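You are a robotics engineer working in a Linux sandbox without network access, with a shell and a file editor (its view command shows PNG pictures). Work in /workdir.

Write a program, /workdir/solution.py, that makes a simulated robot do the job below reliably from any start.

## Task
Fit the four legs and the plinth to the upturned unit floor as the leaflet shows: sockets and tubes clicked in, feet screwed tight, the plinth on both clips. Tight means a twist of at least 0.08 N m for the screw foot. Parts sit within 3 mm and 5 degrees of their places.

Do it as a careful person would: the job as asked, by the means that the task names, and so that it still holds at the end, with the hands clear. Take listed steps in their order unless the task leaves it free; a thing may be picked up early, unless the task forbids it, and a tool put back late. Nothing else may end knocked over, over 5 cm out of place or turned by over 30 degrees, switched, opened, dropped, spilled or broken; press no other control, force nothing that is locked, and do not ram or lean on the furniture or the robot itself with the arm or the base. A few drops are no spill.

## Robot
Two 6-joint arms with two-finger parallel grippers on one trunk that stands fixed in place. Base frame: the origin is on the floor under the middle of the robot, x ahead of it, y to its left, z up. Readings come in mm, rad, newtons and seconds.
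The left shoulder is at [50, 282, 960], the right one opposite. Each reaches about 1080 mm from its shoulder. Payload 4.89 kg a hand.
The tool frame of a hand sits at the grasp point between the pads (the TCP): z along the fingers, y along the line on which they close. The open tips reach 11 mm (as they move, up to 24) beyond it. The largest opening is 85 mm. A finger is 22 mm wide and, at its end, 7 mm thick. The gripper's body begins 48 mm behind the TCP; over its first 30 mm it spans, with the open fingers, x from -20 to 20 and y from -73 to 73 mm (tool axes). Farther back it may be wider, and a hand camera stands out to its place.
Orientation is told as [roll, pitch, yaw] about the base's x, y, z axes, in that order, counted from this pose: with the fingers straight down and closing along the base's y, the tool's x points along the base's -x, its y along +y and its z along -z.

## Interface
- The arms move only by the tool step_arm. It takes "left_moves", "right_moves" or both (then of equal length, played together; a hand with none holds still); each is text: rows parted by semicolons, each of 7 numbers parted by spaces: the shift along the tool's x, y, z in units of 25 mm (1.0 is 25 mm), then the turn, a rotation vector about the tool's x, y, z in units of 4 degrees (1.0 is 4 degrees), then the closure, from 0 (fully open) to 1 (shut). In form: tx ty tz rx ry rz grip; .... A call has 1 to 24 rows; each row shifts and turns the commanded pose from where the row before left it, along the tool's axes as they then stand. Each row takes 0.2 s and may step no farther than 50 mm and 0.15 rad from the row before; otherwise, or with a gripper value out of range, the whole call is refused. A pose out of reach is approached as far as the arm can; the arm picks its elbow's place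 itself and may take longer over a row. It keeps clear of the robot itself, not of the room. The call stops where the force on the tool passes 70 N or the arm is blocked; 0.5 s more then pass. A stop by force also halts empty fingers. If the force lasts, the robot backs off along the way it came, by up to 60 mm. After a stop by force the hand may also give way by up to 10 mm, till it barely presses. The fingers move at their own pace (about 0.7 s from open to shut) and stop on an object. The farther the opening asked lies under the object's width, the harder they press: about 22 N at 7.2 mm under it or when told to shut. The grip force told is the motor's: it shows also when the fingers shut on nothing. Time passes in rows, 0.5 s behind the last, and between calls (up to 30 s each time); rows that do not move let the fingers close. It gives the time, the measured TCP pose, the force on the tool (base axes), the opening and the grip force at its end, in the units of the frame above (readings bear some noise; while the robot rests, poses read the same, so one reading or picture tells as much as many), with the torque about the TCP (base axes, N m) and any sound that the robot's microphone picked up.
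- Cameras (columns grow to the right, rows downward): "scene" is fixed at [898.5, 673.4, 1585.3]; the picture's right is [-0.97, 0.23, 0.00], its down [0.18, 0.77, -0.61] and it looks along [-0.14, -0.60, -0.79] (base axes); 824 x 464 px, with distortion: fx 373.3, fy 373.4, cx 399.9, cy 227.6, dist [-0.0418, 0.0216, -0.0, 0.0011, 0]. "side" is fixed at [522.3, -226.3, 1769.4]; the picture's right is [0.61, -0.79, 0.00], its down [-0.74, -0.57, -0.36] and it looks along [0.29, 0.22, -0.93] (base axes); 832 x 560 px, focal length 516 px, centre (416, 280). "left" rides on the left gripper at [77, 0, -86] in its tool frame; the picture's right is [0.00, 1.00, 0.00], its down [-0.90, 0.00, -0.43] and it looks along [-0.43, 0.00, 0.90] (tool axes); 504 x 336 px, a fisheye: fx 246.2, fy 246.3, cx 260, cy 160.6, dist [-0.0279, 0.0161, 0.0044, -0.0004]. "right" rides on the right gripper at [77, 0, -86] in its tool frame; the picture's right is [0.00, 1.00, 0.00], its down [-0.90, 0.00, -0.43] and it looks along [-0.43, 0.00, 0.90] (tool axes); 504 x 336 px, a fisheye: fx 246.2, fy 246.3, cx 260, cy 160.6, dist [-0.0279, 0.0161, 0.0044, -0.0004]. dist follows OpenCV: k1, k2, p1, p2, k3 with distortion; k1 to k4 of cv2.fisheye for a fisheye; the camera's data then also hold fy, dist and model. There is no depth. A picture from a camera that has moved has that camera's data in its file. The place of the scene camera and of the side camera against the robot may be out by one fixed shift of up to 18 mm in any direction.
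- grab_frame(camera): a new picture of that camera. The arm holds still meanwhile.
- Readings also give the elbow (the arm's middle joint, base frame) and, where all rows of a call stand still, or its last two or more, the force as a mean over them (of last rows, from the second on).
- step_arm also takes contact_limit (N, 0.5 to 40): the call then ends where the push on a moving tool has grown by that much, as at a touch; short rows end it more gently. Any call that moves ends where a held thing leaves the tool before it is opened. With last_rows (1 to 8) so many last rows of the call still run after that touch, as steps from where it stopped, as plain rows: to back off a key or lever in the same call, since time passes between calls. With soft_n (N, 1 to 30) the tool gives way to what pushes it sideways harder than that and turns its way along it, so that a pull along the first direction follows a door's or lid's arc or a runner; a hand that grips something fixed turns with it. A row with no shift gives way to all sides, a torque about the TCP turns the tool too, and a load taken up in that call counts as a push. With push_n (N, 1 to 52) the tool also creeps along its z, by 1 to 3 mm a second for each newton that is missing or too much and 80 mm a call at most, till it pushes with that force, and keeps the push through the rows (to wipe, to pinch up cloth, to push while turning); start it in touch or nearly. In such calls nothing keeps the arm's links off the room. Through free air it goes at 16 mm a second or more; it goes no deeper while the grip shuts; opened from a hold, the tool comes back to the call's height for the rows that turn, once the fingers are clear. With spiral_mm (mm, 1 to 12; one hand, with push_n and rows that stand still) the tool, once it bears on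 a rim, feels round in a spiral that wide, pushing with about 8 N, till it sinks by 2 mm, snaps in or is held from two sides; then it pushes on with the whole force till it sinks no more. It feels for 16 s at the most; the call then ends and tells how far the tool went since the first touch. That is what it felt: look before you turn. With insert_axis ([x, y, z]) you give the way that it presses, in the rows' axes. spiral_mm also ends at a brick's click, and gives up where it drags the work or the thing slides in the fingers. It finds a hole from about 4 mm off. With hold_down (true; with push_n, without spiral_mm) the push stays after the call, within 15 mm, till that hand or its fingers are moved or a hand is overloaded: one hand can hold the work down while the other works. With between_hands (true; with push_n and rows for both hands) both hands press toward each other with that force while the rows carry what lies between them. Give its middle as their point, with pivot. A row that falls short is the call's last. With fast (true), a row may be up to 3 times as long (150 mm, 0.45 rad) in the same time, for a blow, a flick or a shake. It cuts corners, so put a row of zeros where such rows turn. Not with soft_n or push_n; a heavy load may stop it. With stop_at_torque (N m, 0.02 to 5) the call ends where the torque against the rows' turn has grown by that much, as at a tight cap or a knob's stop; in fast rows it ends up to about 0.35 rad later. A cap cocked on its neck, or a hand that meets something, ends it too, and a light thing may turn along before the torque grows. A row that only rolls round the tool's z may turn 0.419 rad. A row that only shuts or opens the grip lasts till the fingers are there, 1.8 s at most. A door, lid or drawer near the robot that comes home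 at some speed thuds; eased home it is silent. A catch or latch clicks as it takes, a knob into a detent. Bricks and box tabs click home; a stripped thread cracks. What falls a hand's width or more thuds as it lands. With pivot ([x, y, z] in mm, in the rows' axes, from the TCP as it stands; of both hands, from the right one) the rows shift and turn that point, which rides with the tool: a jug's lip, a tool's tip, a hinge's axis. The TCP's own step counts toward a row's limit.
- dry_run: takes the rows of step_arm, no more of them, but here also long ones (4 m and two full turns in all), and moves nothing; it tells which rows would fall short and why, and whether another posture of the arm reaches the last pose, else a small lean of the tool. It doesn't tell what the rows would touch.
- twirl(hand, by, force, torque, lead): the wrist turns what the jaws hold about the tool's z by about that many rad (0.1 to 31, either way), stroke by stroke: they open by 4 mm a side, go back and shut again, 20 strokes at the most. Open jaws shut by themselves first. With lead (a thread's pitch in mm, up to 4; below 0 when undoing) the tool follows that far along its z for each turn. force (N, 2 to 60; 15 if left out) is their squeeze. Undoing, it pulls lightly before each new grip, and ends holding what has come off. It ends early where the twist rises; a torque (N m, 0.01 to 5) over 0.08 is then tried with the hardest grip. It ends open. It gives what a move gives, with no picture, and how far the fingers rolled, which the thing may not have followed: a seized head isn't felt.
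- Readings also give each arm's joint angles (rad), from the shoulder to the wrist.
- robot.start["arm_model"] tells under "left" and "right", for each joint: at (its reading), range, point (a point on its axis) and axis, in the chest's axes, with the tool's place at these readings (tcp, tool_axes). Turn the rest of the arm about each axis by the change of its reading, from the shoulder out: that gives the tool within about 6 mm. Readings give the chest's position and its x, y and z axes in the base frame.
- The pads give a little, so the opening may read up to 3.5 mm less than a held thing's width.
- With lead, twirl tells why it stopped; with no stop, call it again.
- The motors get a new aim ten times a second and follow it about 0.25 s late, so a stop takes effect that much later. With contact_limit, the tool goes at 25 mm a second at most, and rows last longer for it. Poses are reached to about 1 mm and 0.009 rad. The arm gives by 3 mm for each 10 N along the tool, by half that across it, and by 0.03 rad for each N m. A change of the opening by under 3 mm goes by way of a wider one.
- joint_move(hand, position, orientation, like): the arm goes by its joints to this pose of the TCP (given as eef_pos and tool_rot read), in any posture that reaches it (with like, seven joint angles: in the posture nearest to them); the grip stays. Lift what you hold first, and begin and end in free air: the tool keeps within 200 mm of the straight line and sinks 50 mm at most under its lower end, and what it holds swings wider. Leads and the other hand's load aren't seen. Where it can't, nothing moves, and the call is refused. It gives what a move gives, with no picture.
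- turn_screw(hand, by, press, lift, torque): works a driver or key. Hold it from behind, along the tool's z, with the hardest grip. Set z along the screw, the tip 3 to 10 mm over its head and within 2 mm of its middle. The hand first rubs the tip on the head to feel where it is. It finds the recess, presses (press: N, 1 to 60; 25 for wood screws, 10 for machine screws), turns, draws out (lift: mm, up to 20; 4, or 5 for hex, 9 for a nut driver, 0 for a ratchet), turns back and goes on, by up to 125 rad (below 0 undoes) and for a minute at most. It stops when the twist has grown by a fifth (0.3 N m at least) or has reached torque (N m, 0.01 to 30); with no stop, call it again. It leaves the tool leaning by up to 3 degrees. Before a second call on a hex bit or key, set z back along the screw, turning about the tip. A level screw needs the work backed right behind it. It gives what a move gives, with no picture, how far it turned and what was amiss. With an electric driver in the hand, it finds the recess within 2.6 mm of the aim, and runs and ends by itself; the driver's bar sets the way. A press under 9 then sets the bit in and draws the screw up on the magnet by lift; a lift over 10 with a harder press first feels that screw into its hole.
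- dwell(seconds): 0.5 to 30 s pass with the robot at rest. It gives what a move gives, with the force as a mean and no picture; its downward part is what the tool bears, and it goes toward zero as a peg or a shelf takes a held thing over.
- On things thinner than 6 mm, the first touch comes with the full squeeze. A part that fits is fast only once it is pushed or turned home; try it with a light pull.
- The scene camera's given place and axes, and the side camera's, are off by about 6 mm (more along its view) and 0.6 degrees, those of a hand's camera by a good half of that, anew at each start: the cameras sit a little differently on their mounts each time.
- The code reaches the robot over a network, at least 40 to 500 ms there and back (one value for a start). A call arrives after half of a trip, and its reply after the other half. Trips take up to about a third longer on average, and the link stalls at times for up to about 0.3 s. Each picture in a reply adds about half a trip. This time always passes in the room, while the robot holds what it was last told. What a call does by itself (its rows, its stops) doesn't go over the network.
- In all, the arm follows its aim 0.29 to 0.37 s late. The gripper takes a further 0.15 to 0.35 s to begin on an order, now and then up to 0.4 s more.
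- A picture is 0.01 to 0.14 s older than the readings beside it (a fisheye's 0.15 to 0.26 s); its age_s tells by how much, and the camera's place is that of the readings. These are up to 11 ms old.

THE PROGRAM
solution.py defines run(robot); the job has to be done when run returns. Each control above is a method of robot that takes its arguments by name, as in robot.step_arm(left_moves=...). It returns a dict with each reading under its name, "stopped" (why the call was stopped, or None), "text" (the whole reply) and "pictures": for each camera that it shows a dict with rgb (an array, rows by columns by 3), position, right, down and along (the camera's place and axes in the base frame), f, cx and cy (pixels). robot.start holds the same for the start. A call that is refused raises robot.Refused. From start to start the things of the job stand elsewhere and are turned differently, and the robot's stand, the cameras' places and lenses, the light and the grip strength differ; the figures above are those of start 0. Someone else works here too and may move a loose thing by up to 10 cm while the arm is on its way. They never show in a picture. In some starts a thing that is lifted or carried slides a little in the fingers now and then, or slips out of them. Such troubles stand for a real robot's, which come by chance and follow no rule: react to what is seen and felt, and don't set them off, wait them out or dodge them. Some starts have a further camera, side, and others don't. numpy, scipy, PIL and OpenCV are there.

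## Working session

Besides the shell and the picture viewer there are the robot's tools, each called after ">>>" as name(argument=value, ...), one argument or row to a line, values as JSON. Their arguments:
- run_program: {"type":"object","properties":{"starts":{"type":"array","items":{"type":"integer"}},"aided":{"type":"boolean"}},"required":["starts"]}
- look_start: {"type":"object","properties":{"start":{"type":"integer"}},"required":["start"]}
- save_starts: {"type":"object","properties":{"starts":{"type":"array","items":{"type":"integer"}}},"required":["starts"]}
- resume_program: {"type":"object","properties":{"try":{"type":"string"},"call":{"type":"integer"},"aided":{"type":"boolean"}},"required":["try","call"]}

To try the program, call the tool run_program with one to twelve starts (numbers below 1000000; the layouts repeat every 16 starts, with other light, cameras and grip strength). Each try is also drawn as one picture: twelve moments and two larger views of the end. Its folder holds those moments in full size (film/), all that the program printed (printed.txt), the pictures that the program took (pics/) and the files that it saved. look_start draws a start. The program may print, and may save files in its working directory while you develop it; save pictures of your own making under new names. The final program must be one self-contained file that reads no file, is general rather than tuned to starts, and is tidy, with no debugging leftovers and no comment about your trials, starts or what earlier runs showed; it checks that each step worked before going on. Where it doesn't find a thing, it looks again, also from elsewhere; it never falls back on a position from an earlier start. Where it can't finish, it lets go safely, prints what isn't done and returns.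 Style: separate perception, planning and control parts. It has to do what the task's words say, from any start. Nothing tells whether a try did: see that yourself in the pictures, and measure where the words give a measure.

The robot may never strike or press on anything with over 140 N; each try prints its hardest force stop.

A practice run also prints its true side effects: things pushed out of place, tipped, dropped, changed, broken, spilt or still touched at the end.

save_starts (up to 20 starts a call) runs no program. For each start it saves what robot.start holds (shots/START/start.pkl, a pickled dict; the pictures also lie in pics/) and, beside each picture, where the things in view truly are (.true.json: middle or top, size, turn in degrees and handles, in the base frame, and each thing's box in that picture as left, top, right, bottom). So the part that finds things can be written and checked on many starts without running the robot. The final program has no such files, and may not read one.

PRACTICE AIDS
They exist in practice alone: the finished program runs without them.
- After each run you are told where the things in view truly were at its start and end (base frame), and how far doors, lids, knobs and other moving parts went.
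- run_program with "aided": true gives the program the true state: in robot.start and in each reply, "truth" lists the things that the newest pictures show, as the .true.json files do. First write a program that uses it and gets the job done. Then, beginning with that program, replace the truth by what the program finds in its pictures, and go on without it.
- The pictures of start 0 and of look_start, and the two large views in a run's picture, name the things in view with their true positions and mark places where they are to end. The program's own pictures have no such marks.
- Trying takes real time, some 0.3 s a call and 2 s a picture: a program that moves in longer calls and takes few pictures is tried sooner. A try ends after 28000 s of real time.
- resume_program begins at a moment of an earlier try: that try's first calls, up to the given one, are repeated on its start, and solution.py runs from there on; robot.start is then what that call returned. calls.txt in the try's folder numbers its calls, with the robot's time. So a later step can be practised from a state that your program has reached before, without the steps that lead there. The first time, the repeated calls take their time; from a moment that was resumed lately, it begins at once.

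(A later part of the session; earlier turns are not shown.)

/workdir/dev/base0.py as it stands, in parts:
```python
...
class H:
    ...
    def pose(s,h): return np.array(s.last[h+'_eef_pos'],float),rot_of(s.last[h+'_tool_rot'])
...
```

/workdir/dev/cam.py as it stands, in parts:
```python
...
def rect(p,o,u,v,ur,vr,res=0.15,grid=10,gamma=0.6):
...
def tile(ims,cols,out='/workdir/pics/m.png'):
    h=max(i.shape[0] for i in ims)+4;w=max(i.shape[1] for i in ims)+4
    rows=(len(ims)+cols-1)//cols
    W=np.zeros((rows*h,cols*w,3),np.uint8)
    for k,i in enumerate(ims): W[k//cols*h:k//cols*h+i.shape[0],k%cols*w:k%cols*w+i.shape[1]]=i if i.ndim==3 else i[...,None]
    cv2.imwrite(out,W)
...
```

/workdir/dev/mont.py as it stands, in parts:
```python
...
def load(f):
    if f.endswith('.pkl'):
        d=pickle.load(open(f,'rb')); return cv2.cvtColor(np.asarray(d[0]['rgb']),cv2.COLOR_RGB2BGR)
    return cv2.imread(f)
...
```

>>> run_program(
  starts=[1,9,12,5],
  aided=true,
)

```text
start 1: the program ran to its end; ended at 210 s after 166 calls; force stops 0; side effects: none; picture: runs/008_start1/film.png
truly, at the start (base frame, mm): unit floor panel middle [710.0, 0.0, 731.0], turned -90.0 degrees; plinth clip middle [787.0, -220.0, 735.0], turned 97.0 degrees; plinth clip middle [824.0, -318.0, 735.0], turned -77.0 degrees; sage plinth middle [710.0, -401.0, 796.0], turned -180.0 degrees; leg socket middle [575.0, 467.0, 741.0], turned 62.0 degrees; leg socket middle [588.0, 191.0, 742.0], turned -80.0 degrees; leg socket middle [685.0, 345.0, 747.0], turned -90.0 degrees; leg socket middle [595.0, 345.0, 747.0], turned 103.0 degrees; leg tube middle [910.0, 163.0, 782.0], turned 146.0 degrees; leg tube middle [883.0, 286.0, 782.0], turned -169.0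 degrees; leg tube middle [797.0, 406.0, 782.0], turned -43.0 degrees; leg tube middle [947.0, 350.0, 782.0], turned 115.0 degrees; screw foot middle [572.0, -221.0, 741.0], turned 37.0 degrees; screw foot middle [584.0, -316.0, 741.0], turned -138.0 degrees; screw foot middle [701.0, -217.0, 741.0], turned -114.0 degrees; screw foot middle [673.0, -311.0, 741.0], turned -104.0 degrees
truly, at the end (base frame, mm): unit floor panel middle [710.0, 0.0, 731.0], turned -90.0 degrees; plinth clip middle [760.0, -223.0, 740.0], turned -29.0 degrees; plinth clip middle [824.0, -318.0, 735.0], turned -77.0 degrees; sage plinth middle [824.0, 1.0, 810.0], turned -90.0 degrees; leg socket middle [575.0, 467.0, 741.0], turned 62.0 degrees; leg socket middle [588.0, 191.0, 742.0], turned -80.0 degrees; leg socket middle [782.0, 95.0, 749.0], turned -90.0 degrees; leg socket middle [782.0, -95.0, 749.0], turned 103.0 degrees; leg tube middle [910.0, 163.0, 782.0], turned 146.0 degrees; leg tube middle [782.0, 95.0, 808.0], turned -169.0 degrees; leg tube middle [782.0, -95.0, 808.0], turned -42.0 degrees; leg tube middle [947.0, 350.0, 782.0], turned 115.0 degrees; screw foot middle [572.0, -221.0, 741.0], turned 37.0 degrees; screw foot middle [584.0, -316.0, 741.0], turned -138.0 degrees; screw foot middle [701.0, -217.0, 741.0], turned -114.0 degrees; screw foot middle [673.0, -311.0, 741.0], turned -104.0 degrees
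0.04, -0.04] w 16.0 gf 26.3  ['hardest press of base, trunk or arm so far: 66 N', 'stops so far: 2'] {'hardest press of base, trunk or arm so far': '66 N', 'stops so far': 2}
t202 r [827.9, -0.8, 871.3] [0.002, 0.002, 1.571] F [0.3, 0.3, -4.5] M [0.02, 0.02, 0.01] w 16.0 gf 26.0  ['hardest press of base, trunk or arm so far: 66 N', 'stops so far: 2'] {'hardest press of base, trunk or arm so far': '66 N', 'stops so far': 2}
t203 r [828.0, -0.7, 868.4] [0.002, 0.002, 1.571] F [-0.1, 1.2, -3.8] M [-0.02, 0.0, -0.01] w 16.0 gf 25.7  ['hardest press of base, trunk or arm so far: 66 N', 'stops so far: 2'] {'hardest press of base, trunk or arm so far': '66 N', 'stops so far': 2}
t204 r [828.1, -0.8, 865.9] [0.002, 0.0, 1.571] F [-0.6, 0.2, -4.5] M [-0.02, -0.03, 0.01] w 16.0 gf 25.6  ['hardest press of base, trunk or arm so far: 66 N', 'stops so far: 2'] {'hardest press of base, trunk or arm so far': '66 N', 'stops so far': 2}
t205 r [828.2, -0.8, 865.8] [0.0, 0.0, 1.571] F [-0.2, -0.1, -1.0] M [0.05, 0.0, 0.0] w 16.0 gf 25.8  ['hardest press of base, trunk or arm so far: 66 N', 'stops so far: 2'] {'hardest press of base, trunk or arm so far': '66 N', 'stops so far': 2}
t206 r [828.2, -0.8, 865.8] [0.0, 0.0, 1.571] F [-0.6, -0.8, 5.4] M [-0.01, 0.06, 0.05] w 16.0 gf 25.9  ['hardest press of base, trunk or arm so far: 66 N', 'stops so far: 2'] {'hardest press of base, trunk or arm so far': '66 N', 'stops so far': 2}
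{'name': 'plinth clip', 'centre': [760.0, -223.0, 740.0], 'size': [46.0, 60.0, 30.0], 'yaw': -29.0, 'tilt': 90, 'foot_top_z': [709.0, 771.0]}
t208 r [828.2, -0.8, 865.8] [0.0, 0.0, 1.571] F [0.2, 0.7, 0.1] M [0.0, -0.04, 0.0] w 43.0 gf 0.1  ['hardest press of base, trunk or arm so far: 66 N', 'stops so far: 2'] {'hardest press of base, trunk or arm so far': '66 N', 'stops so far': 2}
t210 r [827.8, -1.5, 997.2] [-0.004, -0.002, 1.571] F [-0.8, -0.2, 0.7] M [0.03, -0.03, 0.01] w 43.0 gf 0.1  ['hardest press of base, trunk or arm so far: 66 N', 'stops so far: 2'] {'hardest press of base, trunk or arm so far': '66 N', 'stops so far': 2}
{'name': 'plinth clip', 'centre': [760.0, -223.0, 740.0], 'size': [46.0, 60.0, 30.0], 'yaw': -29.0, 'tilt': 90, 'foot_top_z': [709.0, 771.0]}
{'name': 'plinth clip', 'centre': [760.0, -223.0, 740.0], 'size': [46.0, 60.0, 30.0], 'yaw': -29.0, 'tilt': 90, 'foot_top_z': [709.0, 771.0]}
{'name': 'plinth clip', 'centre': [760.0, -223.0, 740.0], 'size': [46.0, 60.0, 30.0], 'yaw': -29.0, 'tilt': 90, 'foot_top_z': [709.0, 771.0]}

start 9: the program ran to its end; ended at 52 s after 45 calls; force stops 0; side effects: none; picture: runs/008_start9/film.png
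truly, at the start (base frame, mm): unit floor panel middle [645.0, -73.0, 731.0], turned -5.0 degrees; plinth clip middle [855.0, 23.0, 735.0], turned 3.0 degrees; plinth clip middle [992.0, -92.0, 735.0], turned -79.0 degrees; sage plinth middle [1051.0, -90.0, 796.0], turned -90.0 degrees; leg socket middle [310.0, -15.0, 741.0], turned 177.0 degrees; leg socket middle [404.0, -263.0, 741.0], turned 11.0 degrees; leg socket middle [334.0, 90.0, 741.0], turned 177.0 degrees; leg socket middle [429.0, 85.0, 741.0], turned 0.0 degrees; leg tube middle [420.0, -36.0, 782.0], turned -10.0 degrees; leg tube middle [269.0, 173.0, 782.0], turned 19.0 degrees; leg tube middle [218.0, -232.0, 782.0], turned 15.0 degrees; leg tube middle [410.0, 155.0, 782.0], turned 25.0 degrees; screw foot middle [870.0, -227.0, 741.0], turned 121.0 degrees; screw foot middle [970.0, -205.0, 741.0], turned -52.0 degrees; screw foot middle [854.0, -141.0, 741.0], turned -5.0 degrees; screw foot middle [867.0, -60.0, 741.0], turned -14.0 degrees
truly, at the end (base frame, mm): unit floor panel middle [645.0, -73.0, 731.0], turned -5.0 degrees; plinth clip middle [855.0, 23.0, 735.0], turned 3.0 degrees; plinth clip middle [992.0, -92.0, 735.0], turned -79.0 degrees; sage plinth middle [1051.0, -90.0, 796.0], turned -90.0 degrees; leg socket middle [310.0, -15.0, 741.0], turned 177.0 degrees; leg socket middle [404.0, -263.0, 741.0], turned 11.0 degrees; leg socket middle [334.0, 90.0, 741.0], turned 177.0 degrees; leg socket middle [429.0, 85.0, 741.0], turned 0.0 degrees; leg tube middle [420.0, -36.0, 782.0], turned -10.0 degrees; leg tube middle [269.0, 173.0, 782.0], turned 19.0 degrees; leg tube middle [218.0, -232.0, 782.0], turned 15.0 degrees; leg tube middle [410.0, 155.0, 782.0],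 turned 25.0 degrees; screw foot middle [870.0, -227.0, 741.0], turned 121.0 degrees; screw foot middle [970.0, -205.0, 741.0], turned -52.0 degrees; screw foot middle [854.0, -141.0, 741.0], turned -5.0 degrees; screw foot middle [867.0, -60.0, 741.0], turned -14.0 degrees
6.0, 60.0, 30.0], 'yaw': 3.0, 'tilt': 0, 'foot_top_z': [720.0, 750.0]}
t25 r [1046.5, -88.5, 883.3] [-0.731, 0.005, 1.571] F [-30.8, -3.2, 10.7] M [-0.04, 0.44, -0.05] w 1.2 gf 28.5   
{'name': 'plinth clip', 'centre': [855.0, 23.0, 735.0], 'size': [46.0, 60.0, 30.0], 'yaw': 3.0, 'tilt': 0, 'foot_top_z': [720.0, 750.0]}
t27 r [1052.1, -88.8, 887.1] [-0.74, 0.002, 1.573] F [0.1, 0.1, 1.3] M [-0.02, 0.0, 0.01] w 0.2 gf 28.3 stopped in row 1 (right hand): the held thing left the tool; the commanded pose is now the measured one ['stopped in row 1 (right hand): the held thing left the tool; the commanded pose is now the measured one'] {'stopped in row 1 (right hand)': 'the held thing left the tool; the commanded pose is now the measured one'}
{'name': 'plinth clip', 'centre': [855.0, 23.0, 735.0], 'size': [46.0, 60.0, 30.0], 'yaw': 3.0, 'tilt': 0, 'foot_top_z': [720.0, 750.0]}
t29 r [1052.2, -89.0, 891.9] [-0.738, 0.003, 1.573] F [-1.1, -0.1, 0.2] M [-0.01, -0.01, 0.0] w 0.2 gf 28.3   
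{'name': 'plinth clip', 'centre': [855.0, 23.0, 735.0], 'size': [46.0, 60.0, 30.0], 'yaw': 3.0, 'tilt': 0, 'foot_top_z': [720.0, 750.0]}
t30 r [1052.0, -89.0, 897.2] [-0.74, 0.002, 1.573] F [0.2, 0.8, 0.0] M [-0.01, -0.01, 0.02] w 0.2 gf 28.6   
{'name': 'plinth clip', 'centre': [855.0, 23.0, 735.0], 'size': [46.0, 60.0, 30.0], 'yaw': 3.0, 'tilt': 0, 'foot_top_z': [720.0, 750.0]}
t32 r [1052.3, -89.0, 901.8] [-0.74, 0.003, 1.573] F [0.1, -0.2, -0.6] M [-0.03, 0.01, -0.01] w 0.2 gf 28.1   
{'name': 'plinth clip', 'centre': [855.0, 23.0, 735.0], 'size': [46.0, 60.0, 30.0], 'yaw': 3.0, 'tilt': 0, 'foot_top_z': [720.0, 750.0]}
t33 r [1052.2, -88.8, 907.1] [-0.74, 0.003, 1.573] F [-0.8, 0.0, 0.6] M [0.01, 0.0, 0.01] w 0.2 gf 28.4   
{'name': 'plinth clip', 'centre': [855.0, 23.0, 735.0], 'size': [46.0, 60.0, 30.0], 'yaw': 3.0, 'tilt': 0, 'foot_top_z': [720.0, 750.0]}
t35 r [1052.2, -88.9, 911.8] [-0.74, 0.003, 1.573] F [-0.6, 0.4, 0.0] M [-0.01, 0.02, -0.01] w 0.2 gf 28.1   
{'name': 'plinth clip', 'centre': [855.0, 23.0, 735.0], 'size': [46.0, 60.0, 30.0], 'yaw': 3.0, 'tilt': 0, 'foot_top_z': [720.0, 750.0]}
{'name': 'plinth clip', 'centre': [855.0, 23.0, 735.0], 'size': [46.0, 60.0, 30.0], 'yaw': 3.0, 'tilt': 0, 'foot_top_z': [720.0, 750.0]}
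{'name': 'plinth clip', 'centre': [855.0, 23.0, 735.0], 'size': [46.0, 60.0, 30.0], 'yaw': 3.0, 'tilt': 0, 'foot_top_z': [720.0, 750.0]}
t40 r [799.5, -89.2, 1001.4] [0.004, 0.002, 1.569] F [0.4, -0.3, 0.0] M [0.0, 0.02, -0.01] w 0.2 gf 28.1

start 12: the program ran to its end; ended at 55 s after 50 calls; force stops 0; side effects: none; picture: runs/008_start12/film.png
truly, at the start (base frame, mm): unit floor panel middle [810.0, 0.0, 731.0], turned -90.0 degrees; plinth clip middle [880.0, -206.0, 735.0], turned -84.0 degrees; plinth clip middle [614.0, -134.0, 735.0], turned 13.0 degrees; sage plinth middle [810.0, -401.0, 796.0], turned -180.0 degrees; leg socket middle [884.0, 343.0, 741.0], turned -122.0 degrees; leg socket middle [818.0, 440.0, 741.0], turned 144.0 degrees; leg socket middle [897.0, 251.0, 741.0], turned 104.0 degrees; leg socket middle [785.0, 255.0, 747.0], turned -90.0 degrees; leg tube middle [1000.0, 167.0, 782.0], turned -34.0 degrees; leg tube middle [671.0, 421.0, 782.0], turned 127.0 degrees; leg tube middle [995.0, 41.0, 782.0], turned 39.0 degrees; leg tube middle [918.0, 427.0, 782.0], turned -19.0 degrees; screw foot middle [727.0, -235.0, 741.0], turned 118.0 degrees; screw foot middle [627.0, -263.0, 741.0], turned 82.0 degrees; screw foot middle [753.0, -340.0, 741.0], turned 172.0 degrees; screw foot middle [884.0, -297.0, 741.0], turned -19.0 degrees
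truly, at the end (base frame, mm): unit floor panel middle [757.0, 65.0, 731.0], turned -93.0 degrees; plinth clip middle [880.0, -206.0, 735.0], turned -84.0 degrees; plinth clip middle [614.0, -134.0, 735.0], turned 13.0 degrees; sage plinth middle [810.0, -401.0, 796.0], turned -180.0 degrees; leg socket middle [884.0, 343.0, 741.0], turned -122.0 degrees; leg socket middle [818.0, 440.0, 741.0], turned 144.0 degrees; leg socket middle [897.0, 251.0, 741.0], turned 104.0 degrees; leg socket middle [689.0, 165.0, 751.0], turned -138.0 degrees; leg tube middle [1000.0, 167.0, 782.0], turned -34.0 degrees; leg tube middle [671.0, 421.0, 782.0], turned 127.0 degrees; leg tube middle [995.0, 41.0, 782.0], turned 39.0 degrees; leg tube middle [918.0, 427.0, 782.0], turned -19.0 degrees; screw foot middle [727.0, -235.0, 741.0], turned 118.0 degrees; screw foot middle [627.0, -263.0, 741.0], turned 82.0 degrees; screw foot middle [753.0, -340.0, 741.0], turned 172.0 degrees; screw foot middle [884.0, -297.0, 741.0], turned -19.0 degrees
, 18.0], 'yaw': -83.0, 'tilt': 0, 'foot_top_z': [722.0, 740.0]}
t27 l [691.1, 94.4, 767.0] [0.003, -0.007, 0.004] F [6.1, -2.1, 1.0] M [-0.01, -0.18, 0.12] w 47.1 gf 19.6   
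{'name': 'unit floor panel', 'centre': [776.0, 11.0, 731.0], 'size': [300.0, 270.0, 18.0], 'yaw': -82.0, 'tilt': 0, 'foot_top_z': [722.0, 740.0]}
t28 l [688.5, 112.1, 767.0] [-0.005, -0.002, -0.002] F [3.1, -7.0, 1.9] M [-0.19, -0.04, -0.01] w 47.1 gf 19.6   
{'name': 'unit floor panel', 'centre': [770.0, 25.0, 731.0], 'size': [300.0, 270.0, 18.0], 'yaw': -84.0, 'tilt': 0, 'foot_top_z': [722.0, 740.0]}
t29 l [688.8, 132.7, 767.0] [-0.002, 0.0, -0.002] F [1.4, -4.4, 0.7] M [-0.11, -0.08, 0.01] w 47.1 gf 19.6   
{'name': 'unit floor panel', 'centre': [764.0, 40.0, 731.0], 'size': [300.0, 270.0, 18.0], 'yaw': -88.0, 'tilt': 0, 'foot_top_z': [722.0, 740.0]}
t31 l [689.2, 151.8, 767.1] [-0.003, 0.0, -0.002] F [2.2, -6.4, -3.5] M [-0.04, -0.05, -0.04] w 47.1 gf 19.5   
{'name': 'unit floor panel', 'centre': [760.0, 56.0, 731.0], 'size': [300.0, 270.0, 18.0], 'yaw': -91.0, 'tilt': 0, 'foot_top_z': [722.0, 740.0]}
t32 l [689.2, 164.7, 767.2] [-0.023, -0.002, -0.004] F [3.7, -28.2, 1.1] M [-0.62, -0.01, 0.0] w 47.1 gf 19.8   
{'name': 'unit floor panel', 'centre': [757.0, 65.0, 731.0], 'size': [300.0, 270.0, 18.0], 'yaw': -93.0, 'tilt': 0, 'foot_top_z': [722.0, 740.0]}
t33 l [689.4, 165.1, 768.6] [-0.024, -0.005, -0.209] F [1.7, -27.1, 2.1] M [-0.83, -0.06, 0.12] w 47.3 gf 19.7   
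{'name': 'unit floor panel', 'centre': [757.0, 65.0, 731.0], 'size': [300.0, 270.0, 18.0], 'yaw': -93.0, 'tilt': 0, 'foot_top_z': [722.0, 740.0]}
t34 l [689.1, 165.2, 768.9] [-0.023, -0.007, -0.417] F [1.7, -25.1, 2.7] M [-0.78, -0.03, 0.12] w 47.3 gf 19.8   
{'name': 'unit floor panel', 'centre': [757.0, 65.0, 731.0], 'size': [300.0, 270.0, 18.0], 'yaw': -93.0, 'tilt': 0, 'foot_top_z': [722.0, 740.0]}
t36 l [689.1, 165.3, 769.1] [-0.019, -0.009, -0.626] F [0.9, -24.6, 2.8] M [-0.66, 0.02, 0.13] w 47.3 gf 19.9   
{'name': 'unit floor panel', 'centre': [757.0, 65.0, 731.0], 'size': [300.0, 270.0, 18.0], 'yaw': -93.0, 'tilt': 0, 'foot_top_z': [722.0, 740.0]}
t37 l [688.7, 165.9, 769.2] [-0.019, -0.01, -0.833] F [-0.6, -23.8, 3.5] M [-0.63, 0.04, 0.13] w 47.3 gf 19.5   
{'name': 'unit floor panel', 'centre': [757.0, 65.0, 731.0], 'size': [300.0, 270.0, 18.0], 'yaw': -93.0, 'tilt': 0, 'foot_top_z': [722.0, 740.0]}
t40 l [688.7, 165.7, 769.3] [-0.017, -0.009, -0.834] F [0.0, 0.1, 0.2] M [-0.02, 0.0, 0.01] w 68.0 gf 0.1

start 5: the program ran to its end; ended at 201 s after 128 calls; force stops 2, the hardest at 100 N; side effects: none; picture: runs/008_start5/film.png
truly, at the start (base frame, mm): unit floor panel middle [760.0, 0.0, 731.0], turned -90.0 degrees; plinth clip middle [605.0, -315.0, 735.0], turned -167.0 degrees; plinth clip middle [904.0, -338.0, 735.0], turned -91.0 degrees; sage plinth middle [760.0, -401.0, 796.0], turned -180.0 degrees; leg socket middle [996.0, 174.0, 741.0], turned 87.0 degrees; leg socket middle [725.0, 406.0, 741.0], turned -122.0 degrees; leg socket middle [986.0, 346.0, 741.0], turned -176.0 degrees; leg socket middle [899.0, 301.0, 741.0], turned -95.0 degrees; leg tube middle [572.0, 210.0, 782.0], turned 113.0 degrees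; leg tube middle [830.0, 214.0, 782.0], turned 19.0 degrees; leg tube middle [1044.0, 428.0, 782.0], turned -91.0 degrees; leg tube middle [838.0, 403.0, 782.0], turned 81.0 degrees; screw foot middle [602.0, -201.0, 741.0], turned -100.0 degrees; screw foot middle [720.0, -296.0, 741.0], turned 155.0 degrees; screw foot middle [705.0, -204.0, 741.0], turned 174.0 degrees; screw foot middle [872.0, -254.0, 741.0], turned -127.0 degrees
truly, at the end (base frame, mm): unit floor panel middle [760.0, 0.0, 731.0], turned -90.0 degrees; plinth clip middle [699.0, -79.0, 797.0], turned -87.0 degrees; plinth clip middle [838.0, -73.0, 755.0], turned -90.0 degrees; sage plinth middle [761.0, -401.0, 796.0], turned -180.0 degrees; leg socket middle [996.0, 174.0, 741.0], turned 87.0 degrees; leg socket middle [725.0, 406.0, 741.0], turned -122.0 degrees; leg socket middle [887.0, -42.0, 761.0], turned -172.0 degrees; leg socket middle [689.0, 80.0, 761.0], turned -114.0 degrees; leg tube middle [689.0, 80.0, 821.0], turned 116.0 degrees; leg tube middle [859.0, 82.0, 802.0], turned 14.0 degrees; leg tube middle [1044.0, 428.0, 782.0], turned -91.0 degrees; leg tube middle [838.0, 403.0, 782.0], turned 81.0 degrees; screw foot middle [688.0, -79.0, 761.0], turned -107.0 degrees; screw foot middle [720.0, -296.0, 741.0], turned 155.0 degrees; screw foot middle [777.0, -88.0, 761.0], turned 34.0 degrees; screw foot middle [872.0, -254.0, 741.0], turned -127.0 degrees
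 the hardest at 100 N'] {'stops so far': '2, the hardest at 100 N'}
t200 r [561.1, -429.4, 1100.4] [0.005, 0.0, 0.004] F [-0.3, 1.0, 0.8] M [-0.03, 0.02, -0.03] w 85.3 gf 0.1  ['stops so far: 2, the hardest at 100 N'] {'stops so far': '2, the hardest at 100 N'}
{'name': 'unit floor panel', 'centre': [760.0, 0.0, 731.0], 'size': [300.0, 270.0, 18.0], 'yaw': -90.0, 'tilt': 0, 'foot_top_z': [722.0, 740.0]}
{'name': 'plinth clip', 'centre': [699.0, -79.0, 797.0], 'size': [46.0, 60.0, 30.0], 'yaw': -87.0, 'tilt': 0, 'foot_top_z': [782.0, 812.0]}
{'name': 'plinth clip', 'centre': [838.0, -73.0, 755.0], 'size': [46.0, 60.0, 30.0], 'yaw': -90.0, 'tilt': 0, 'foot_top_z': [740.0, 770.0]}
{'name': 'sage plinth', 'centre': [761.0, -401.0, 796.0], 'size': [300.0, 24.0, 140.0], 'yaw': -180.0, 'tilt': 0, 'foot_top_z': [726.0, 866.0]}
{'name': 'leg socket', 'centre': [996.0, 174.0, 741.0], 'size': [58.0, 58.0, 42.0], 'yaw': 87.0, 'tilt': 0, 'foot_top_z': [720.0, 762.0]}
{'name': 'leg socket', 'centre': [725.0, 406.0, 741.0], 'size': [58.0, 58.0, 42.0], 'yaw': -122.0, 'tilt': 27, 'foot_top_z': [704.0, 779.0]}
{'name': 'leg socket', 'centre': [887.0, -42.0, 761.0], 'size': [58.0, 58.0, 42.0], 'yaw': -172.0, 'tilt': 28, 'foot_top_z': [726.0, 796.0]}
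{'name': 'leg socket', 'centre': [689.0, 80.0, 761.0], 'size': [58.0, 58.0, 42.0], 'yaw': -114.0, 'tilt': 0, 'foot_top_z': [740.0, 782.0]}
{'name': 'leg tube', 'centre': [689.0, 80.0, 821.0], 'size': [37.0, 37.0, 125.0], 'yaw': 116.0, 'tilt': 0, 'foot_top_z': [758.0, 883.0]}
{'name': 'leg tube', 'centre': [859.0, 82.0, 802.0], 'size': [37.0, 37.0, 125.0], 'yaw': 14.0, 'tilt': 0, 'foot_top_z': [740.0, 865.0]}
{'name': 'leg tube', 'centre': [1044.0, 428.0, 782.0], 'size': [37.0, 37.0, 125.0], 'yaw': -91.0, 'tilt': 0, 'foot_top_z': [720.0, 845.0]}
{'name': 'leg tube', 'centre': [838.0, 403.0, 782.0], 'size': [37.0, 37.0, 125.0], 'yaw': 81.0, 'tilt': 0, 'foot_top_z': [720.0, 845.0]}
{'name': 'screw foot', 'centre': [688.0, -79.0, 761.0], 'size': [56.0, 56.0, 42.0], 'yaw': -107.0, 'tilt': 0, 'foot_top_z': [740.0, 782.0]}
{'name': 'screw foot', 'centre': [720.0, -296.0, 741.0], 'size': [56.0, 56.0, 42.0], 'yaw': 155.0, 'tilt': 0, 'foot_top_z': [720.0, 762.0]}
{'name': 'screw foot', 'centre': [777.0, -88.0, 761.0], 'size': [56.0, 56.0, 42.0], 'yaw': 34.0, 'tilt': 180, 'foot_top_z': [740.0, 782.0]}
{'name': 'screw foot', 'centre': [872.0, -254.0, 741.0], 'size': [56.0, 56.0, 42.0], 'yaw': -127.0, 'tilt': 0, 'foot_top_z': [720.0, 762.0]}
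```

```bash
cd /workdir/runs; cat > ../dev/pr.sh <<'E'
sed -E "s/'size': [^]]*\], //g; s/, 'foot_top_z[^}]*//g; s/\[\"stopped in row.*//; s/; the commanded pose[^['\"]*//g; s/, 'stopped in row.*//; s/'//g; s/name: //; s/centre: //; s/gf [0-9.]*//; s/\.0,/,/g; s/\.0\]/]/g; s/, /,/g; s/stopped in row [0-9]* \([a-z ]*\): //" $1 | cut -c1-${2:-220}
E
for s in 1; do echo == $s; bash ../dev/pr.sh 008_start$s/printed.txt; done
```

```text
== 1
t10 l [591.3,344.7,768.4] [0,-0.527,0.002] F [-1.1,0.3,0.3] M [0.02,0.03,0] w 45.9    
t24 l [778.2,-95,770.2] [0,-0.531,0] F [0.2,-1.1,0.9] M [-0.01,0.03,0.02] w 45.9  it sank and bears again,or is held from two sides[the left tool went since the first touch: [-0.4,0.2,-8.4],heard: snap
t25 l [778.2,-95,770.2] [0,-0.531,0] F [-0.5,-0.8,0.6] M [-0.05,0,-0.01] w 68.9    
{leg socket,[782,-95,749],yaw: 103,tilt: 0}
t35 l [685.4,344.5,766.6] [-0.002,-0.002,0.004] F [0.4,0.1,0.4] M [-0.04,-0.02,0] w 46.8    
lean error 5
t47 l [780.6,94.9,767.4] [0.005,-0.098,-0.002] F [-1.2,0,1.5] M [-0.05,-0.01,-0.06] w 46.8  it sank and bears again,or is held from two sides[the left tool went since the first touch: [1.6,-0.1,-9.2],heard: snap
{leg socket,[782,95,749],yaw: -90,tilt: 0}
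t48 l [780.5,94.8,767.4] [0.005,-0.098,-0.002] F [1,1.2,0.9] M [0.02,-0.03,0.01] w 67.9    
{leg socket,[782,95,749],yaw: -90,tilt: 0}
t58 l [793,406.7,812.7] [-0.003,-0.697,-0.003] F [-0.1,0.1,0.1] M [-0.01,-0.03,0.01] w 36.6    
t70 l [777.3,-95,837.7] [0,-0.702,-0.002] F [0.6,-0.4,1.3] M [-0.02,-0.04,0.06] w 36.6  it sank and bears again,or is held from two sides[the left tool went since the first touch: [-0.6,-0.3,-0.9],heard: snap
t72 l [777.3,-95,836.6] [0,-0.702,-0.002] F [-0.1,-0.2,1.5] M [-0.01,0.02,0] w 59.6    
{leg tube,[782,-95,808],yaw: -42,tilt: 0}
t82 l [882.3,285.8,813.1] [0.003,0,0.003] F [0.1,0.3,-0.2] M [-0.02,0.04,0.01] w 36.4    
tube 2.5 off
t93 l [782,95.2,838.2] [0,0.014,-0.005] F [-0.7,0.1,0.9] M [0.04,-0.03,-0.02] w 36.4  it sank and bears again,or is held from two sides[the left tool went since the first touch: [-1.6,-0.1,-21.5],heard: snap
t94 l [782.5,95.8,837.2] [0,0.014,-0.005] F [-0.4,-0.9,-0.2] M [-0.02,0.01,0] w 59.9    
{leg tube,[782,95,808],yaw: -169,tilt: 0}
{plinth clip,[787,-220,735],yaw: 97,tilt: 0}
t111 r [792.2,-215.9,743.9] [0.016,0,0.119] F [-1.4,5.1,15.6] M [0.13,0.07,0.07] w 0.0    
t123 r [783.3,94.5,894.2] [0.001,0.007,3.138] F [-0.5,0.2,-0.5] M [0.02,0.02,-0.01] w 0.0    
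t124 r [783.1,94.7,894] [0.001,0.007,3.138] F [0.2,0.3,0.4] M [0,0.06,0.01] w 0.0  the force on the tool changed by as much as was askeds line,as far along as the tool got 
t125 r [782.8,94.5,894] [0.001,0.007,3.138] F [0.4,0.9,0.6] M [0.02,0.02,0.03] w 0.0  the force on the tool changed by as much as was askeds line,as far along as the tool got 
t126 r [782.8,94.7,894] [0.001,0.007,3.138] F [0.5,0.1,0.3] M [0.02,-0.01,-0.02] w 0.0  the force on the tool changed by as much as was askeds line,as far along as the tool got 
t128 r [782.7,94.7,894] [0.001,0.007,3.138] F [0.8,-0.1,1.2] M [0.01,0.03,-0.03] w 0.0  the force on the tool changed by as much as was askeds line,as far along as the tool got 
t129 r [782.7,94.7,894] [0.001,0.007,3.138] F [0.8,0.6,0.8] M [0.01,0.04,-0.03] w 0.0  the force on the tool changed by as much as was askeds line,as far along as the tool got 
t130 r [782.8,94.5,894] [0.001,0.007,3.138] F [-0.3,-0.3,0.6] M [0.03,0,-0.03] w 0.0  the force on the tool changed by as much as was askeds line,as far along as the tool got 
t131 r [782.7,94.6,894] [0.001,0.007,3.138] F [0.7,-1,1.4] M [-0.02,0.04,-0.01] w 0.0  the force on the tool changed by as much as was askeds line,as far along as the tool got 
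t132 r [782.9,95,894] [0.001,0.007,3.138] F [0,-0.5,0.8] M [0.03,0.02,-0.01] w 0.0  the force on the tool changed by as much as was askeds line,as far along as the tool got 
{plinth clip,[760,-223,740],yaw: -29,tilt: 90}
t134 r [782.9,95.1,894.1] [0.001,0.007,3.138] F [0.3,-1.2,-0.6] M [0,-0.01,0.02] w 64.1    
{plinth clip,[760,-223,740],yaw: -29,tilt: 90}
{plinth clip,[824,-318,735],yaw: -77,tilt: 0}
t146 r [810.3,-320.3,780.2] [0,-0.698,0.225] F [-0.6,0.5,-0.3] M [0,0,-0.01] w 64.1  the arm was blocked (forearm on something outside)[the right forearm leant on something,up to 39 N,stops so far: 1
t148 r [813.2,-320,793.9] [-0.007,-0.709,0.23] F [-0.1,-0.2,-0.8] M [-0.04,-0.01,-0.03] w 64.1  the arm was blocked (forearm on something outside)[the right forearm leant on something,up to 67 N,hardest press of base,tru
t150 r [813.2,-319.9,794.2] [-0.007,-0.707,0.23] F [0.2,0,-0.3] M [0,0.01,0.01] w 0.0   [hardest press of base,trunk or arm so far: 66 N,stops so far: 2] {hardest press of base,trunk or arm so far: 66 N,stops so far: 2}
t151 r [812.1,-322.5,931.5] [-0.007,-0.707,0.229] F [-0.2,-0.3,-0.4] M [-0.01,0.01,0.01] w 0.0   [hardest press of base,trunk or arm so far: 66 N,stops so far: 2] {hardest press of base,trunk or arm so far: 66 N,stops so
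t153 r [773.3,-90.8,928.6] [-0.002,-0.702,-0.002] F [0,0.1,0.4] M [0,-0.04,0.01] w 0.0   [hardest press of base,trunk or arm so far: 66 N,stops so far: 2] {hardest press of base,trunk or arm so far: 66 N,stops so far: 2}
t154 r [775.4,-93.6,911.8] [0.002,-0.691,-0.002] F [-0.1,-0.1,-0.1] M [0,0.03,-0.01] w 0.0   [hardest press of base,trunk or arm so far: 66 N,stops so far: 2] {hardest press of base,trunk or arm so far: 66 N,stops so far
t155 r [774.8,-93.9,901.9] [0,-0.704,0.009] F [1,0.8,-0.5] M [-0.04,-0.02,-0.02] w 0.0   [hardest press of base,trunk or arm so far: 66 N,stops so far: 2] {hardest press of base,trunk or arm so far: 66 N,stops so far: 2}
t156 r [775,-93.6,901.1] [0,-0.703,0] F [0.2,0.1,0.7] M [0,0.01,0.01] w 0.0   [hardest press of base,trunk or arm so far: 66 N,stops so far: 2] {hardest press of base,trunk or arm so far: 66 N,stops so far: 2}
t157 r [774.1,-94.3,895.5] [0,-0.703,0] F [0.7,0.6,0.6] M [0,-0.01,-0.03] w 0.0   [hardest press of base,trunk or arm so far: 66 N,stops so far: 2] {hardest press of base,trunk or arm so far: 66 N,stops so far: 2}
t158 r [774,-94.3,895.5] [0.002,-0.705,-0.002] F [0.7,-0.4,1.4] M [0.02,-0.01,-0.01] w 0.0  the force on the tool changed by as much as was askeds line,as far along as the tool got [hardest press of base,trunk or arm so 
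t160 r [774.2,-94.1,895.5] [-0.004,-0.701,0.002] F [0,-0.1,1.4] M [-0.02,-0.02,0.02] w 0.0  the force on the tool changed by as much as was askeds line,as far along as the tool got [hardest press of base,trunk or arm so 
t161 r [774.3,-94.2,895.5] [0.005,-0.698,-0.003] F [0.3,0.5,1.2] M [-0.01,-0.02,-0.01] w 0.0  the force on the tool changed by as much as was askeds line,as far along as the tool got [hardest press of base,trunk or arm s
t162 r [774.3,-94.3,895.5] [0.005,-0.698,-0.003] F [0.1,0.4,1.6] M [-0.03,-0.01,-0.01] w 0.0  the force on the tool changed by as much as was askeds line,as far along as the tool got [hardest press of base,trunk or arm s
t163 r [774.3,-94.3,895.5] [0.005,-0.698,-0.003] F [-0.6,0.1,1.3] M [0,0,-0.01] w 0.0  the force on the tool changed by as much as was askeds line,as far along as the tool got [hardest press of base,trunk or arm so far: 
t164 r [774.3,-94.3,895.5] [0.005,-0.698,-0.003] F [-0.4,-0.5,2.2] M [0,-0.01,0.01] w 0.0  the force on the tool changed by as much as was askeds line,as far along as the tool got [hardest press of base,trunk or arm so f
{plinth clip,[760,-223,740],yaw: -29,tilt: 90}
t166 r [774.2,-94.2,895.5] [0.005,-0.698,-0.003] F [-0.9,0.3,-0.4] M [-0.02,0.01,0] w 63.8   [hardest press of base,trunk or arm so far: 66 N,stops so far: 2] {hardest press of base,trunk or arm so far: 66 N,stops so far
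t167 r [725.1,-96,955.8] [0.005,-0.698,-0.007] F [0.5,-0.5,0.5] M [0,0.04,0] w 63.8   [hardest press of base,trunk or arm so far: 66 N,stops so far: 2] {hardest press of base,trunk or arm so far: 66 N,stops so far: 2}
t168 r [725,-95.7,956] [0.002,-0.696,-0.009] F [-0.6,-0.2,-0.7] M [-0.03,0,-0.02] w 63.8   [hardest press of base,trunk or arm so far: 66 N,stops so far: 2] {hardest press of base,trunk or arm so far: 66 N,stops so far: 
t169 r [724.1,-95.3,998] [0.002,-0.696,-0.009] F [1,0.4,0.1] M [-0.03,0.03,0] w 63.8   [hardest press of base,trunk or arm so far: 66 N,stops so far: 2] {hardest press of base,trunk or arm so far: 66 N,stops so far: 2}
{plinth clip,[760,-223,740],yaw: -29,tilt: 90}
t171 r [700.1,-299.6,999.7] [0.004,-0.002,0.004] F [-0.1,-1.2,-1.2] M [0.02,-0.01,-0.02] w 63.8   [hardest press of base,trunk or arm so far: 66 N,stops so far: 2] {hardest press of base,trunk or arm so far: 66 N,stops s
t172 r [700.6,-298.1,1040.8] [0.002,-0.002,0.004] F [-0.5,-0.5,-0.1] M [-0.02,-0.03,0.02] w 63.8   [hardest press of base,trunk or arm so far: 66 N,stops so far: 2] {hardest press of base,trunk or arm so far: 66 N,stops 
t173 r [711.8,-405.9,1041] [-0.003,0,-0.004] F [0,-0.2,0.9] M [0,0,-0.04] w 41.8   [hardest press of base,trunk or arm so far: 66 N,stops so far: 2] {hardest press of base,trunk or arm so far: 66 N,stops so far: 2}
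t175 r [708.9,-403.8,903.5] [-0.005,0.002,0.005] F [0.3,0.6,0.2] M [-0.03,-0.01,0.02] w 41.8   [hardest press of base,trunk or arm so far: 66 N,stops so far: 2] {hardest press of base,trunk or arm so far: 66 N,stops so f
t176 r [709.9,-405.2,851.8] [0.007,0,-0.004] F [0.1,-0.6,0.5] M [-0.02,0.05,-0.03] w 41.8   [hardest press of base,trunk or arm so far: 66 N,stops so far: 2] {hardest press of base,trunk or arm so far: 66 N,stops so far:
t177 r [710,-405.2,851.7] [-0.003,0,0.004] F [0.8,0.3,-0.2] M [-0.04,-0.01,-0.04] w 41.8   [hardest press of base,trunk or arm so far: 66 N,stops so far: 2] {hardest press of base,trunk or arm so far: 66 N,stops so far: 
t179 r [709.9,-405,851.8] [-0.003,0,0.002] F [1,-0.4,0.3] M [-0.05,-0.12,-0.1] w 16.0   [hardest press of base,trunk or arm so far: 66 N,stops so far: 2] {hardest press of base,trunk or arm so far: 66 N,stops so far: 2}
t180 r [713.4,-405.4,1038.9] [-0.002,0.002,0.002] F [0.5,-0.3,-4.6] M [-0.04,0.01,0.01] w 16.0   [hardest press of base,trunk or arm so far: 66 N,stops so far: 2] {hardest press of base,trunk or arm so far: 66 N,stops so
{plinth clip,[760,-223,740],yaw: -29,tilt: 90}
t184 r [820.3,-9.3,1035.8] [-0.003,0,1.525] F [-0.1,-0.5,-5] M [-0.02,0,0.01] w 16.0   [right hand out of reach,approached as far as the arm can: row 12 (row 12: joint 3 at its end (1 is at the shoulder); short by 12.0 m
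t185 r [826.7,-0.9,914] [0,0.002,1.571] F [0.3,-0.2,-5.1] M [-0.03,0.01,0] w 16.0   [hardest press of base,trunk or arm so far: 66 N,stops so far: 2] {hardest press of base,trunk or arm so far: 66 N,stops so far: 2}
t186 r [827.9,-0.5,900.7] [0,0.002,1.571] F [0.3,0,-4.5] M [0.01,-0.01,-0.02] w 16.0   [hardest press of base,trunk or arm so far: 66 N,stops so far: 2] {hardest press of base,trunk or arm so far: 66 N,stops so far: 2}
t187 r [827.9,-0.7,901.3] [0.002,0.002,1.571] F [-0.8,0.1,-5.6] M [-0.02,0,0.02] w 16.0   [hardest press of base,trunk or arm so far: 66 N,stops so far: 2] {hardest press of base,trunk or arm so far: 66 N,stops so far: 2
{plinth clip,[760,-223,740],yaw: -29,tilt: 90}
t189 l [558.1,200.3,998.7] [0.004,-0.735,0.004] F [-0.1,-0.3,-0.4] M [0,0.02,0.02] w 59.9   [hardest press of base,trunk or arm so far: 66 N,stops so far: 2] {hardest press of base,trunk or arm so far: 66 N,stops so far:
t191 l [715.4,-2.2,891.4] [0.002,-0.74,-0.003] F [0.3,0.3,0.1] M [0.02,-0.04,0.03] w 59.9   [hardest press of base,trunk or arm so far: 66 N,stops so far: 2] {hardest press of base,trunk or arm so far: 66 N,stops so far:
t192 r [827.9,-0.1,899.4] [0.002,0.002,1.571] F [1.1,-0.9,-3.8] M [-0.02,0.01,0.03] w 16.0   [hardest press of base,trunk or arm so far: 66 N,stops so far: 2] {hardest press of base,trunk or arm so far: 66 N,stops so far
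t193 r [827.7,-0.5,896.2] [0.002,0.002,1.571] F [-0.1,0,-4.4] M [0.01,-0.01,0] w 16.0   [hardest press of base,trunk or arm so far: 66 N,stops so far: 2] {hardest press of base,trunk or arm so far: 66 N,stops so far: 2}
t194 r [827.9,-0.4,893.4] [0.002,0.002,1.571] F [0.5,-0.8,-5.1] M [-0.03,-0.02,0.01] w 16.0   [hardest press of base,trunk or arm so far: 66 N,stops so far: 2] {hardest press of base,trunk or arm so far: 66 N,stops so fa
t195 r [827.5,-0.8,891.5] [0,0.002,1.571] F [0.3,-0.4,-5.1] M [-0.03,0.01,-0.01] w 16.0   [hardest press of base,trunk or arm so far: 66 N,stops so far: 2] {hardest press of base,trunk or arm so far: 66 N,stops so far: 2
t196 r [827.6,-0.7,888.5] [0.002,0.002,1.571] F [-0.2,-1.1,-4.4] M [-0.01,-0.02,-0.02] w 16.0   [hardest press of base,trunk or arm so far: 66 N,stops so far: 2] {hardest press of base,trunk or arm so far: 66 N,stops so 
t196 r [828.3,-1.2,886] [0.002,0.002,1.571] F [-0.3,0.5,-4.2] M [-0.01,0,-0.01] w 16.0   [hardest press of base,trunk or arm so far: 66 N,stops so far: 2] {hardest press of base,trunk or arm so far: 66 N,stops so far: 2}
t198 r [827.8,-0.6,883.2] [0.002,0.002,1.571] F [-0.1,0.3,-3.6] M [0.01,0.04,0.03] w 16.0   [hardest press of base,trunk or arm so far: 66 N,stops so far: 2] {hardest press of base,trunk or arm so far: 66 N,stops so far:
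t198 r [828.6,-1.6,880.6] [0.002,0.002,1.571] F [-0.2,0.4,-4.5] M [-0.01,-0.01,0.01] w 16.0   [hardest press of base,trunk or arm so far: 66 N,stops so far: 2] {hardest press of base,trunk or arm so far: 66 N,stops so fa
t199 r [828.2,-1.8,878.7] [0,0.002,1.571] F [0.2,0.3,-4.7] M [-0.04,0.01,0.01] w 16.0   [hardest press of base,trunk or arm so far: 66 N,stops so far: 2] {hardest press of base,trunk or arm so far: 66 N,stops so far: 2}
t200 r [827.5,-0.7,875.7] [0,0.002,1.571] F [-0.5,0.4,-4.8] M [-0.02,0,0] w 16.0   [hardest press of base,trunk or arm so far: 66 N,stops so far: 2] {hardest press of base,trunk or arm so far: 66 N,stops so far: 2}
t201 r [827.8,-0.8,873.2] [0.002,0.002,1.571] F [-0.6,-0.3,-5.1] M [-0.03,0.04,-0.04] w 16.0   [hardest press of base,trunk or arm so far: 66 N,stops so far: 2] {hardest press of base,trunk or arm so far: 66 N,stops so f
t202 r [827.9,-0.8,871.3] [0.002,0.002,1.571] F [0.3,0.3,-4.5] M [0.02,0.02,0.01] w 16.0   [hardest press of base,trunk or arm so far: 66 N,stops so far: 2] {hardest press of base,trunk or arm so far: 66 N,stops so far: 
t203 r [828,-0.7,868.4] [0.002,0.002,1.571] F [-0.1,1.2,-3.8] M [-0.02,0,-0.01] w 16.0   [hardest press of base,trunk or arm so far: 66 N,stops so far: 2] {hardest press of base,trunk or arm so far: 66 N,stops so far: 2}
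t204 r [828.1,-0.8,865.9] [0.002,0,1.571] F [-0.6,0.2,-4.5] M [-0.02,-0.03,0.01] w 16.0   [hardest press of base,trunk or arm so far: 66 N,stops so far: 2] {hardest press of base,trunk or arm so far: 66 N,stops so far: 2
t205 r [828.2,-0.8,865.8] [0,0,1.571] F [-0.2,-0.1,-1] M [0.05,0,0] w 16.0   [hardest press of base,trunk or arm so far: 66 N,stops so far: 2] {hardest press of base,trunk or arm so far: 66 N,stops so far: 2}
t206 r [828.2,-0.8,865.8] [0,0,1.571] F [-0.6,-0.8,5.4] M [-0.01,0.06,0.05] w 16.0   [hardest press of base,trunk or arm so far: 66 N,stops so far: 2] {hardest press of base,trunk or arm so far: 66 N,stops so far: 2}
{plinth clip,[760,-223,740],yaw: -29,tilt: 90}
t208 r [828.2,-0.8,865.8] [0,0,1.571] F [0.2,0.7,0.1] M [0,-0.04,0] w 43.0   [hardest press of base,trunk or arm so far: 66 N,stops so far: 2] {hardest press of base,trunk or arm so far: 66 N,stops so far: 2}
t210 r [827.8,-1.5,997.2] [-0.004,-0.002,1.571] F [-0.8,-0.2,0.7] M [0.03,-0.03,0.01] w 43.0   [hardest press of base,trunk or arm so far: 66 N,stops so far: 2] {hardest press of base,trunk or arm so far: 66 N,stops so f
{plinth clip,[760,-223,740],yaw: -29,tilt: 90}
{plinth clip,[760,-223,740],yaw: -29,tilt: 90}
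{plinth clip,[760,-223,740],yaw: -29,tilt: 90}
```

```bash
cd /workdir/runs; sed -i 's/s\/\\\[\\"stopped in row/s\/\\[?.hardest press.*\/\/; s\/\\[.stops so far.*\/\/; &/' ../dev/pr.sh; bash ../dev/pr.sh 008_start9/printed.txt 150 | grep -v clip | head -7; grep -n "" 008_start1/calls.txt | sed -n '78,92p' | tr '\n' ';'; ls 008_start1/film; cd 008_start9; python3 - <<'E'
import sys; sys.path.insert(0,'/workdir/dev')
from cam import *
ims=[]
for n in ['b1','b2']:
    p,r=pickle.load(open(n+'.pkl','rb')); ims.append(p['rgb'][...,::-1])
p,r=pickle.load(open('../002_start1/plinth.pkl','rb')); ims.append(cv2.resize(p['rgb'][40:150,110:275,::-1],None,fx=3,fy=3,interpolation=cv2.INTER_CUBIC))
for k,(u,ur) in enumerate([([1,0,0],(-120,120)),([1,0,0],(-120,120)),([1,0,0],(-120,120))]):
    p,r=pickle.load(open(f'../008_start12/g{[0,1,3][k]}.pkl','rb')); ims.append(rect(p,r['left_eef_pos'],u,[0,0,1],ur,(-30,200),res=0.48,grid=20,gamma=0.5))
tile(ims,3)
E
```

```text
t13 r [1053.2,-90.8,863.6] [-0.733,-0.003,1.573] F [0,-0.3,0.2] M [0,-0.02,0.01] w 42.3    
t15 r [1053.2,-90.8,863.7] [-0.733,-0.003,1.573] F [0,-0.2,-0.1] M [-0.05,-0.02,0] w 34.5    
t18 r [1051,-90.3,865.1] [-0.709,0,1.571] F [-6.3,0.3,3] M [-0.03,0.71,-0.04] w 31.3    
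t19 r [1051,-90.3,865.1] [-0.709,0,1.572] F [-6.1,-0.3,3] M [0,0.73,-0.01] w 31.3    
t21 r [1051,-90.3,865.1] [-0.709,0,1.572] F [-6.8,0.5,2.2] M [-0.01,0.71,-0.03] w 31.3    
t23 r [1051,-90.4,869.2] [-0.717,-0.002,1.573] F [-5.7,0.9,1.5] M [0.02,0.62,0.02] w 27.6    
t25 r [1046.5,-88.5,883.3] [-0.731,0.005,1.571] F [-30.8,-3.2,10.7] M [-0.04,0.44,-0.05] w 1.2    
78:78 118.7 s step_arm;79:79 119.6 s step_arm;80:80 120.5 s step_arm;81:81 121.5 s step_arm;82:82 121.5 s grab_frame;83:83 122.7 s step_arm;84:84 123.8 s step_arm;85:85 125.1 s step_arm;86:86 126.3 s step_arm;87:87 127.5 s step_arm;88:88 128.7 s step_arm;89:89 129.9 s step_arm;90:90 131.1 s step_arm;91:91 132.2 s step_arm;92:92 132.3 s grab_frame;00_0s.png
01_16s.png
02_30s.png
03_47s.png
04_64s.png
05_82s.png
06_94s.png
07_116s.png
08_138s.png
09_162s.png
10_180s.png
11_210s.png
```

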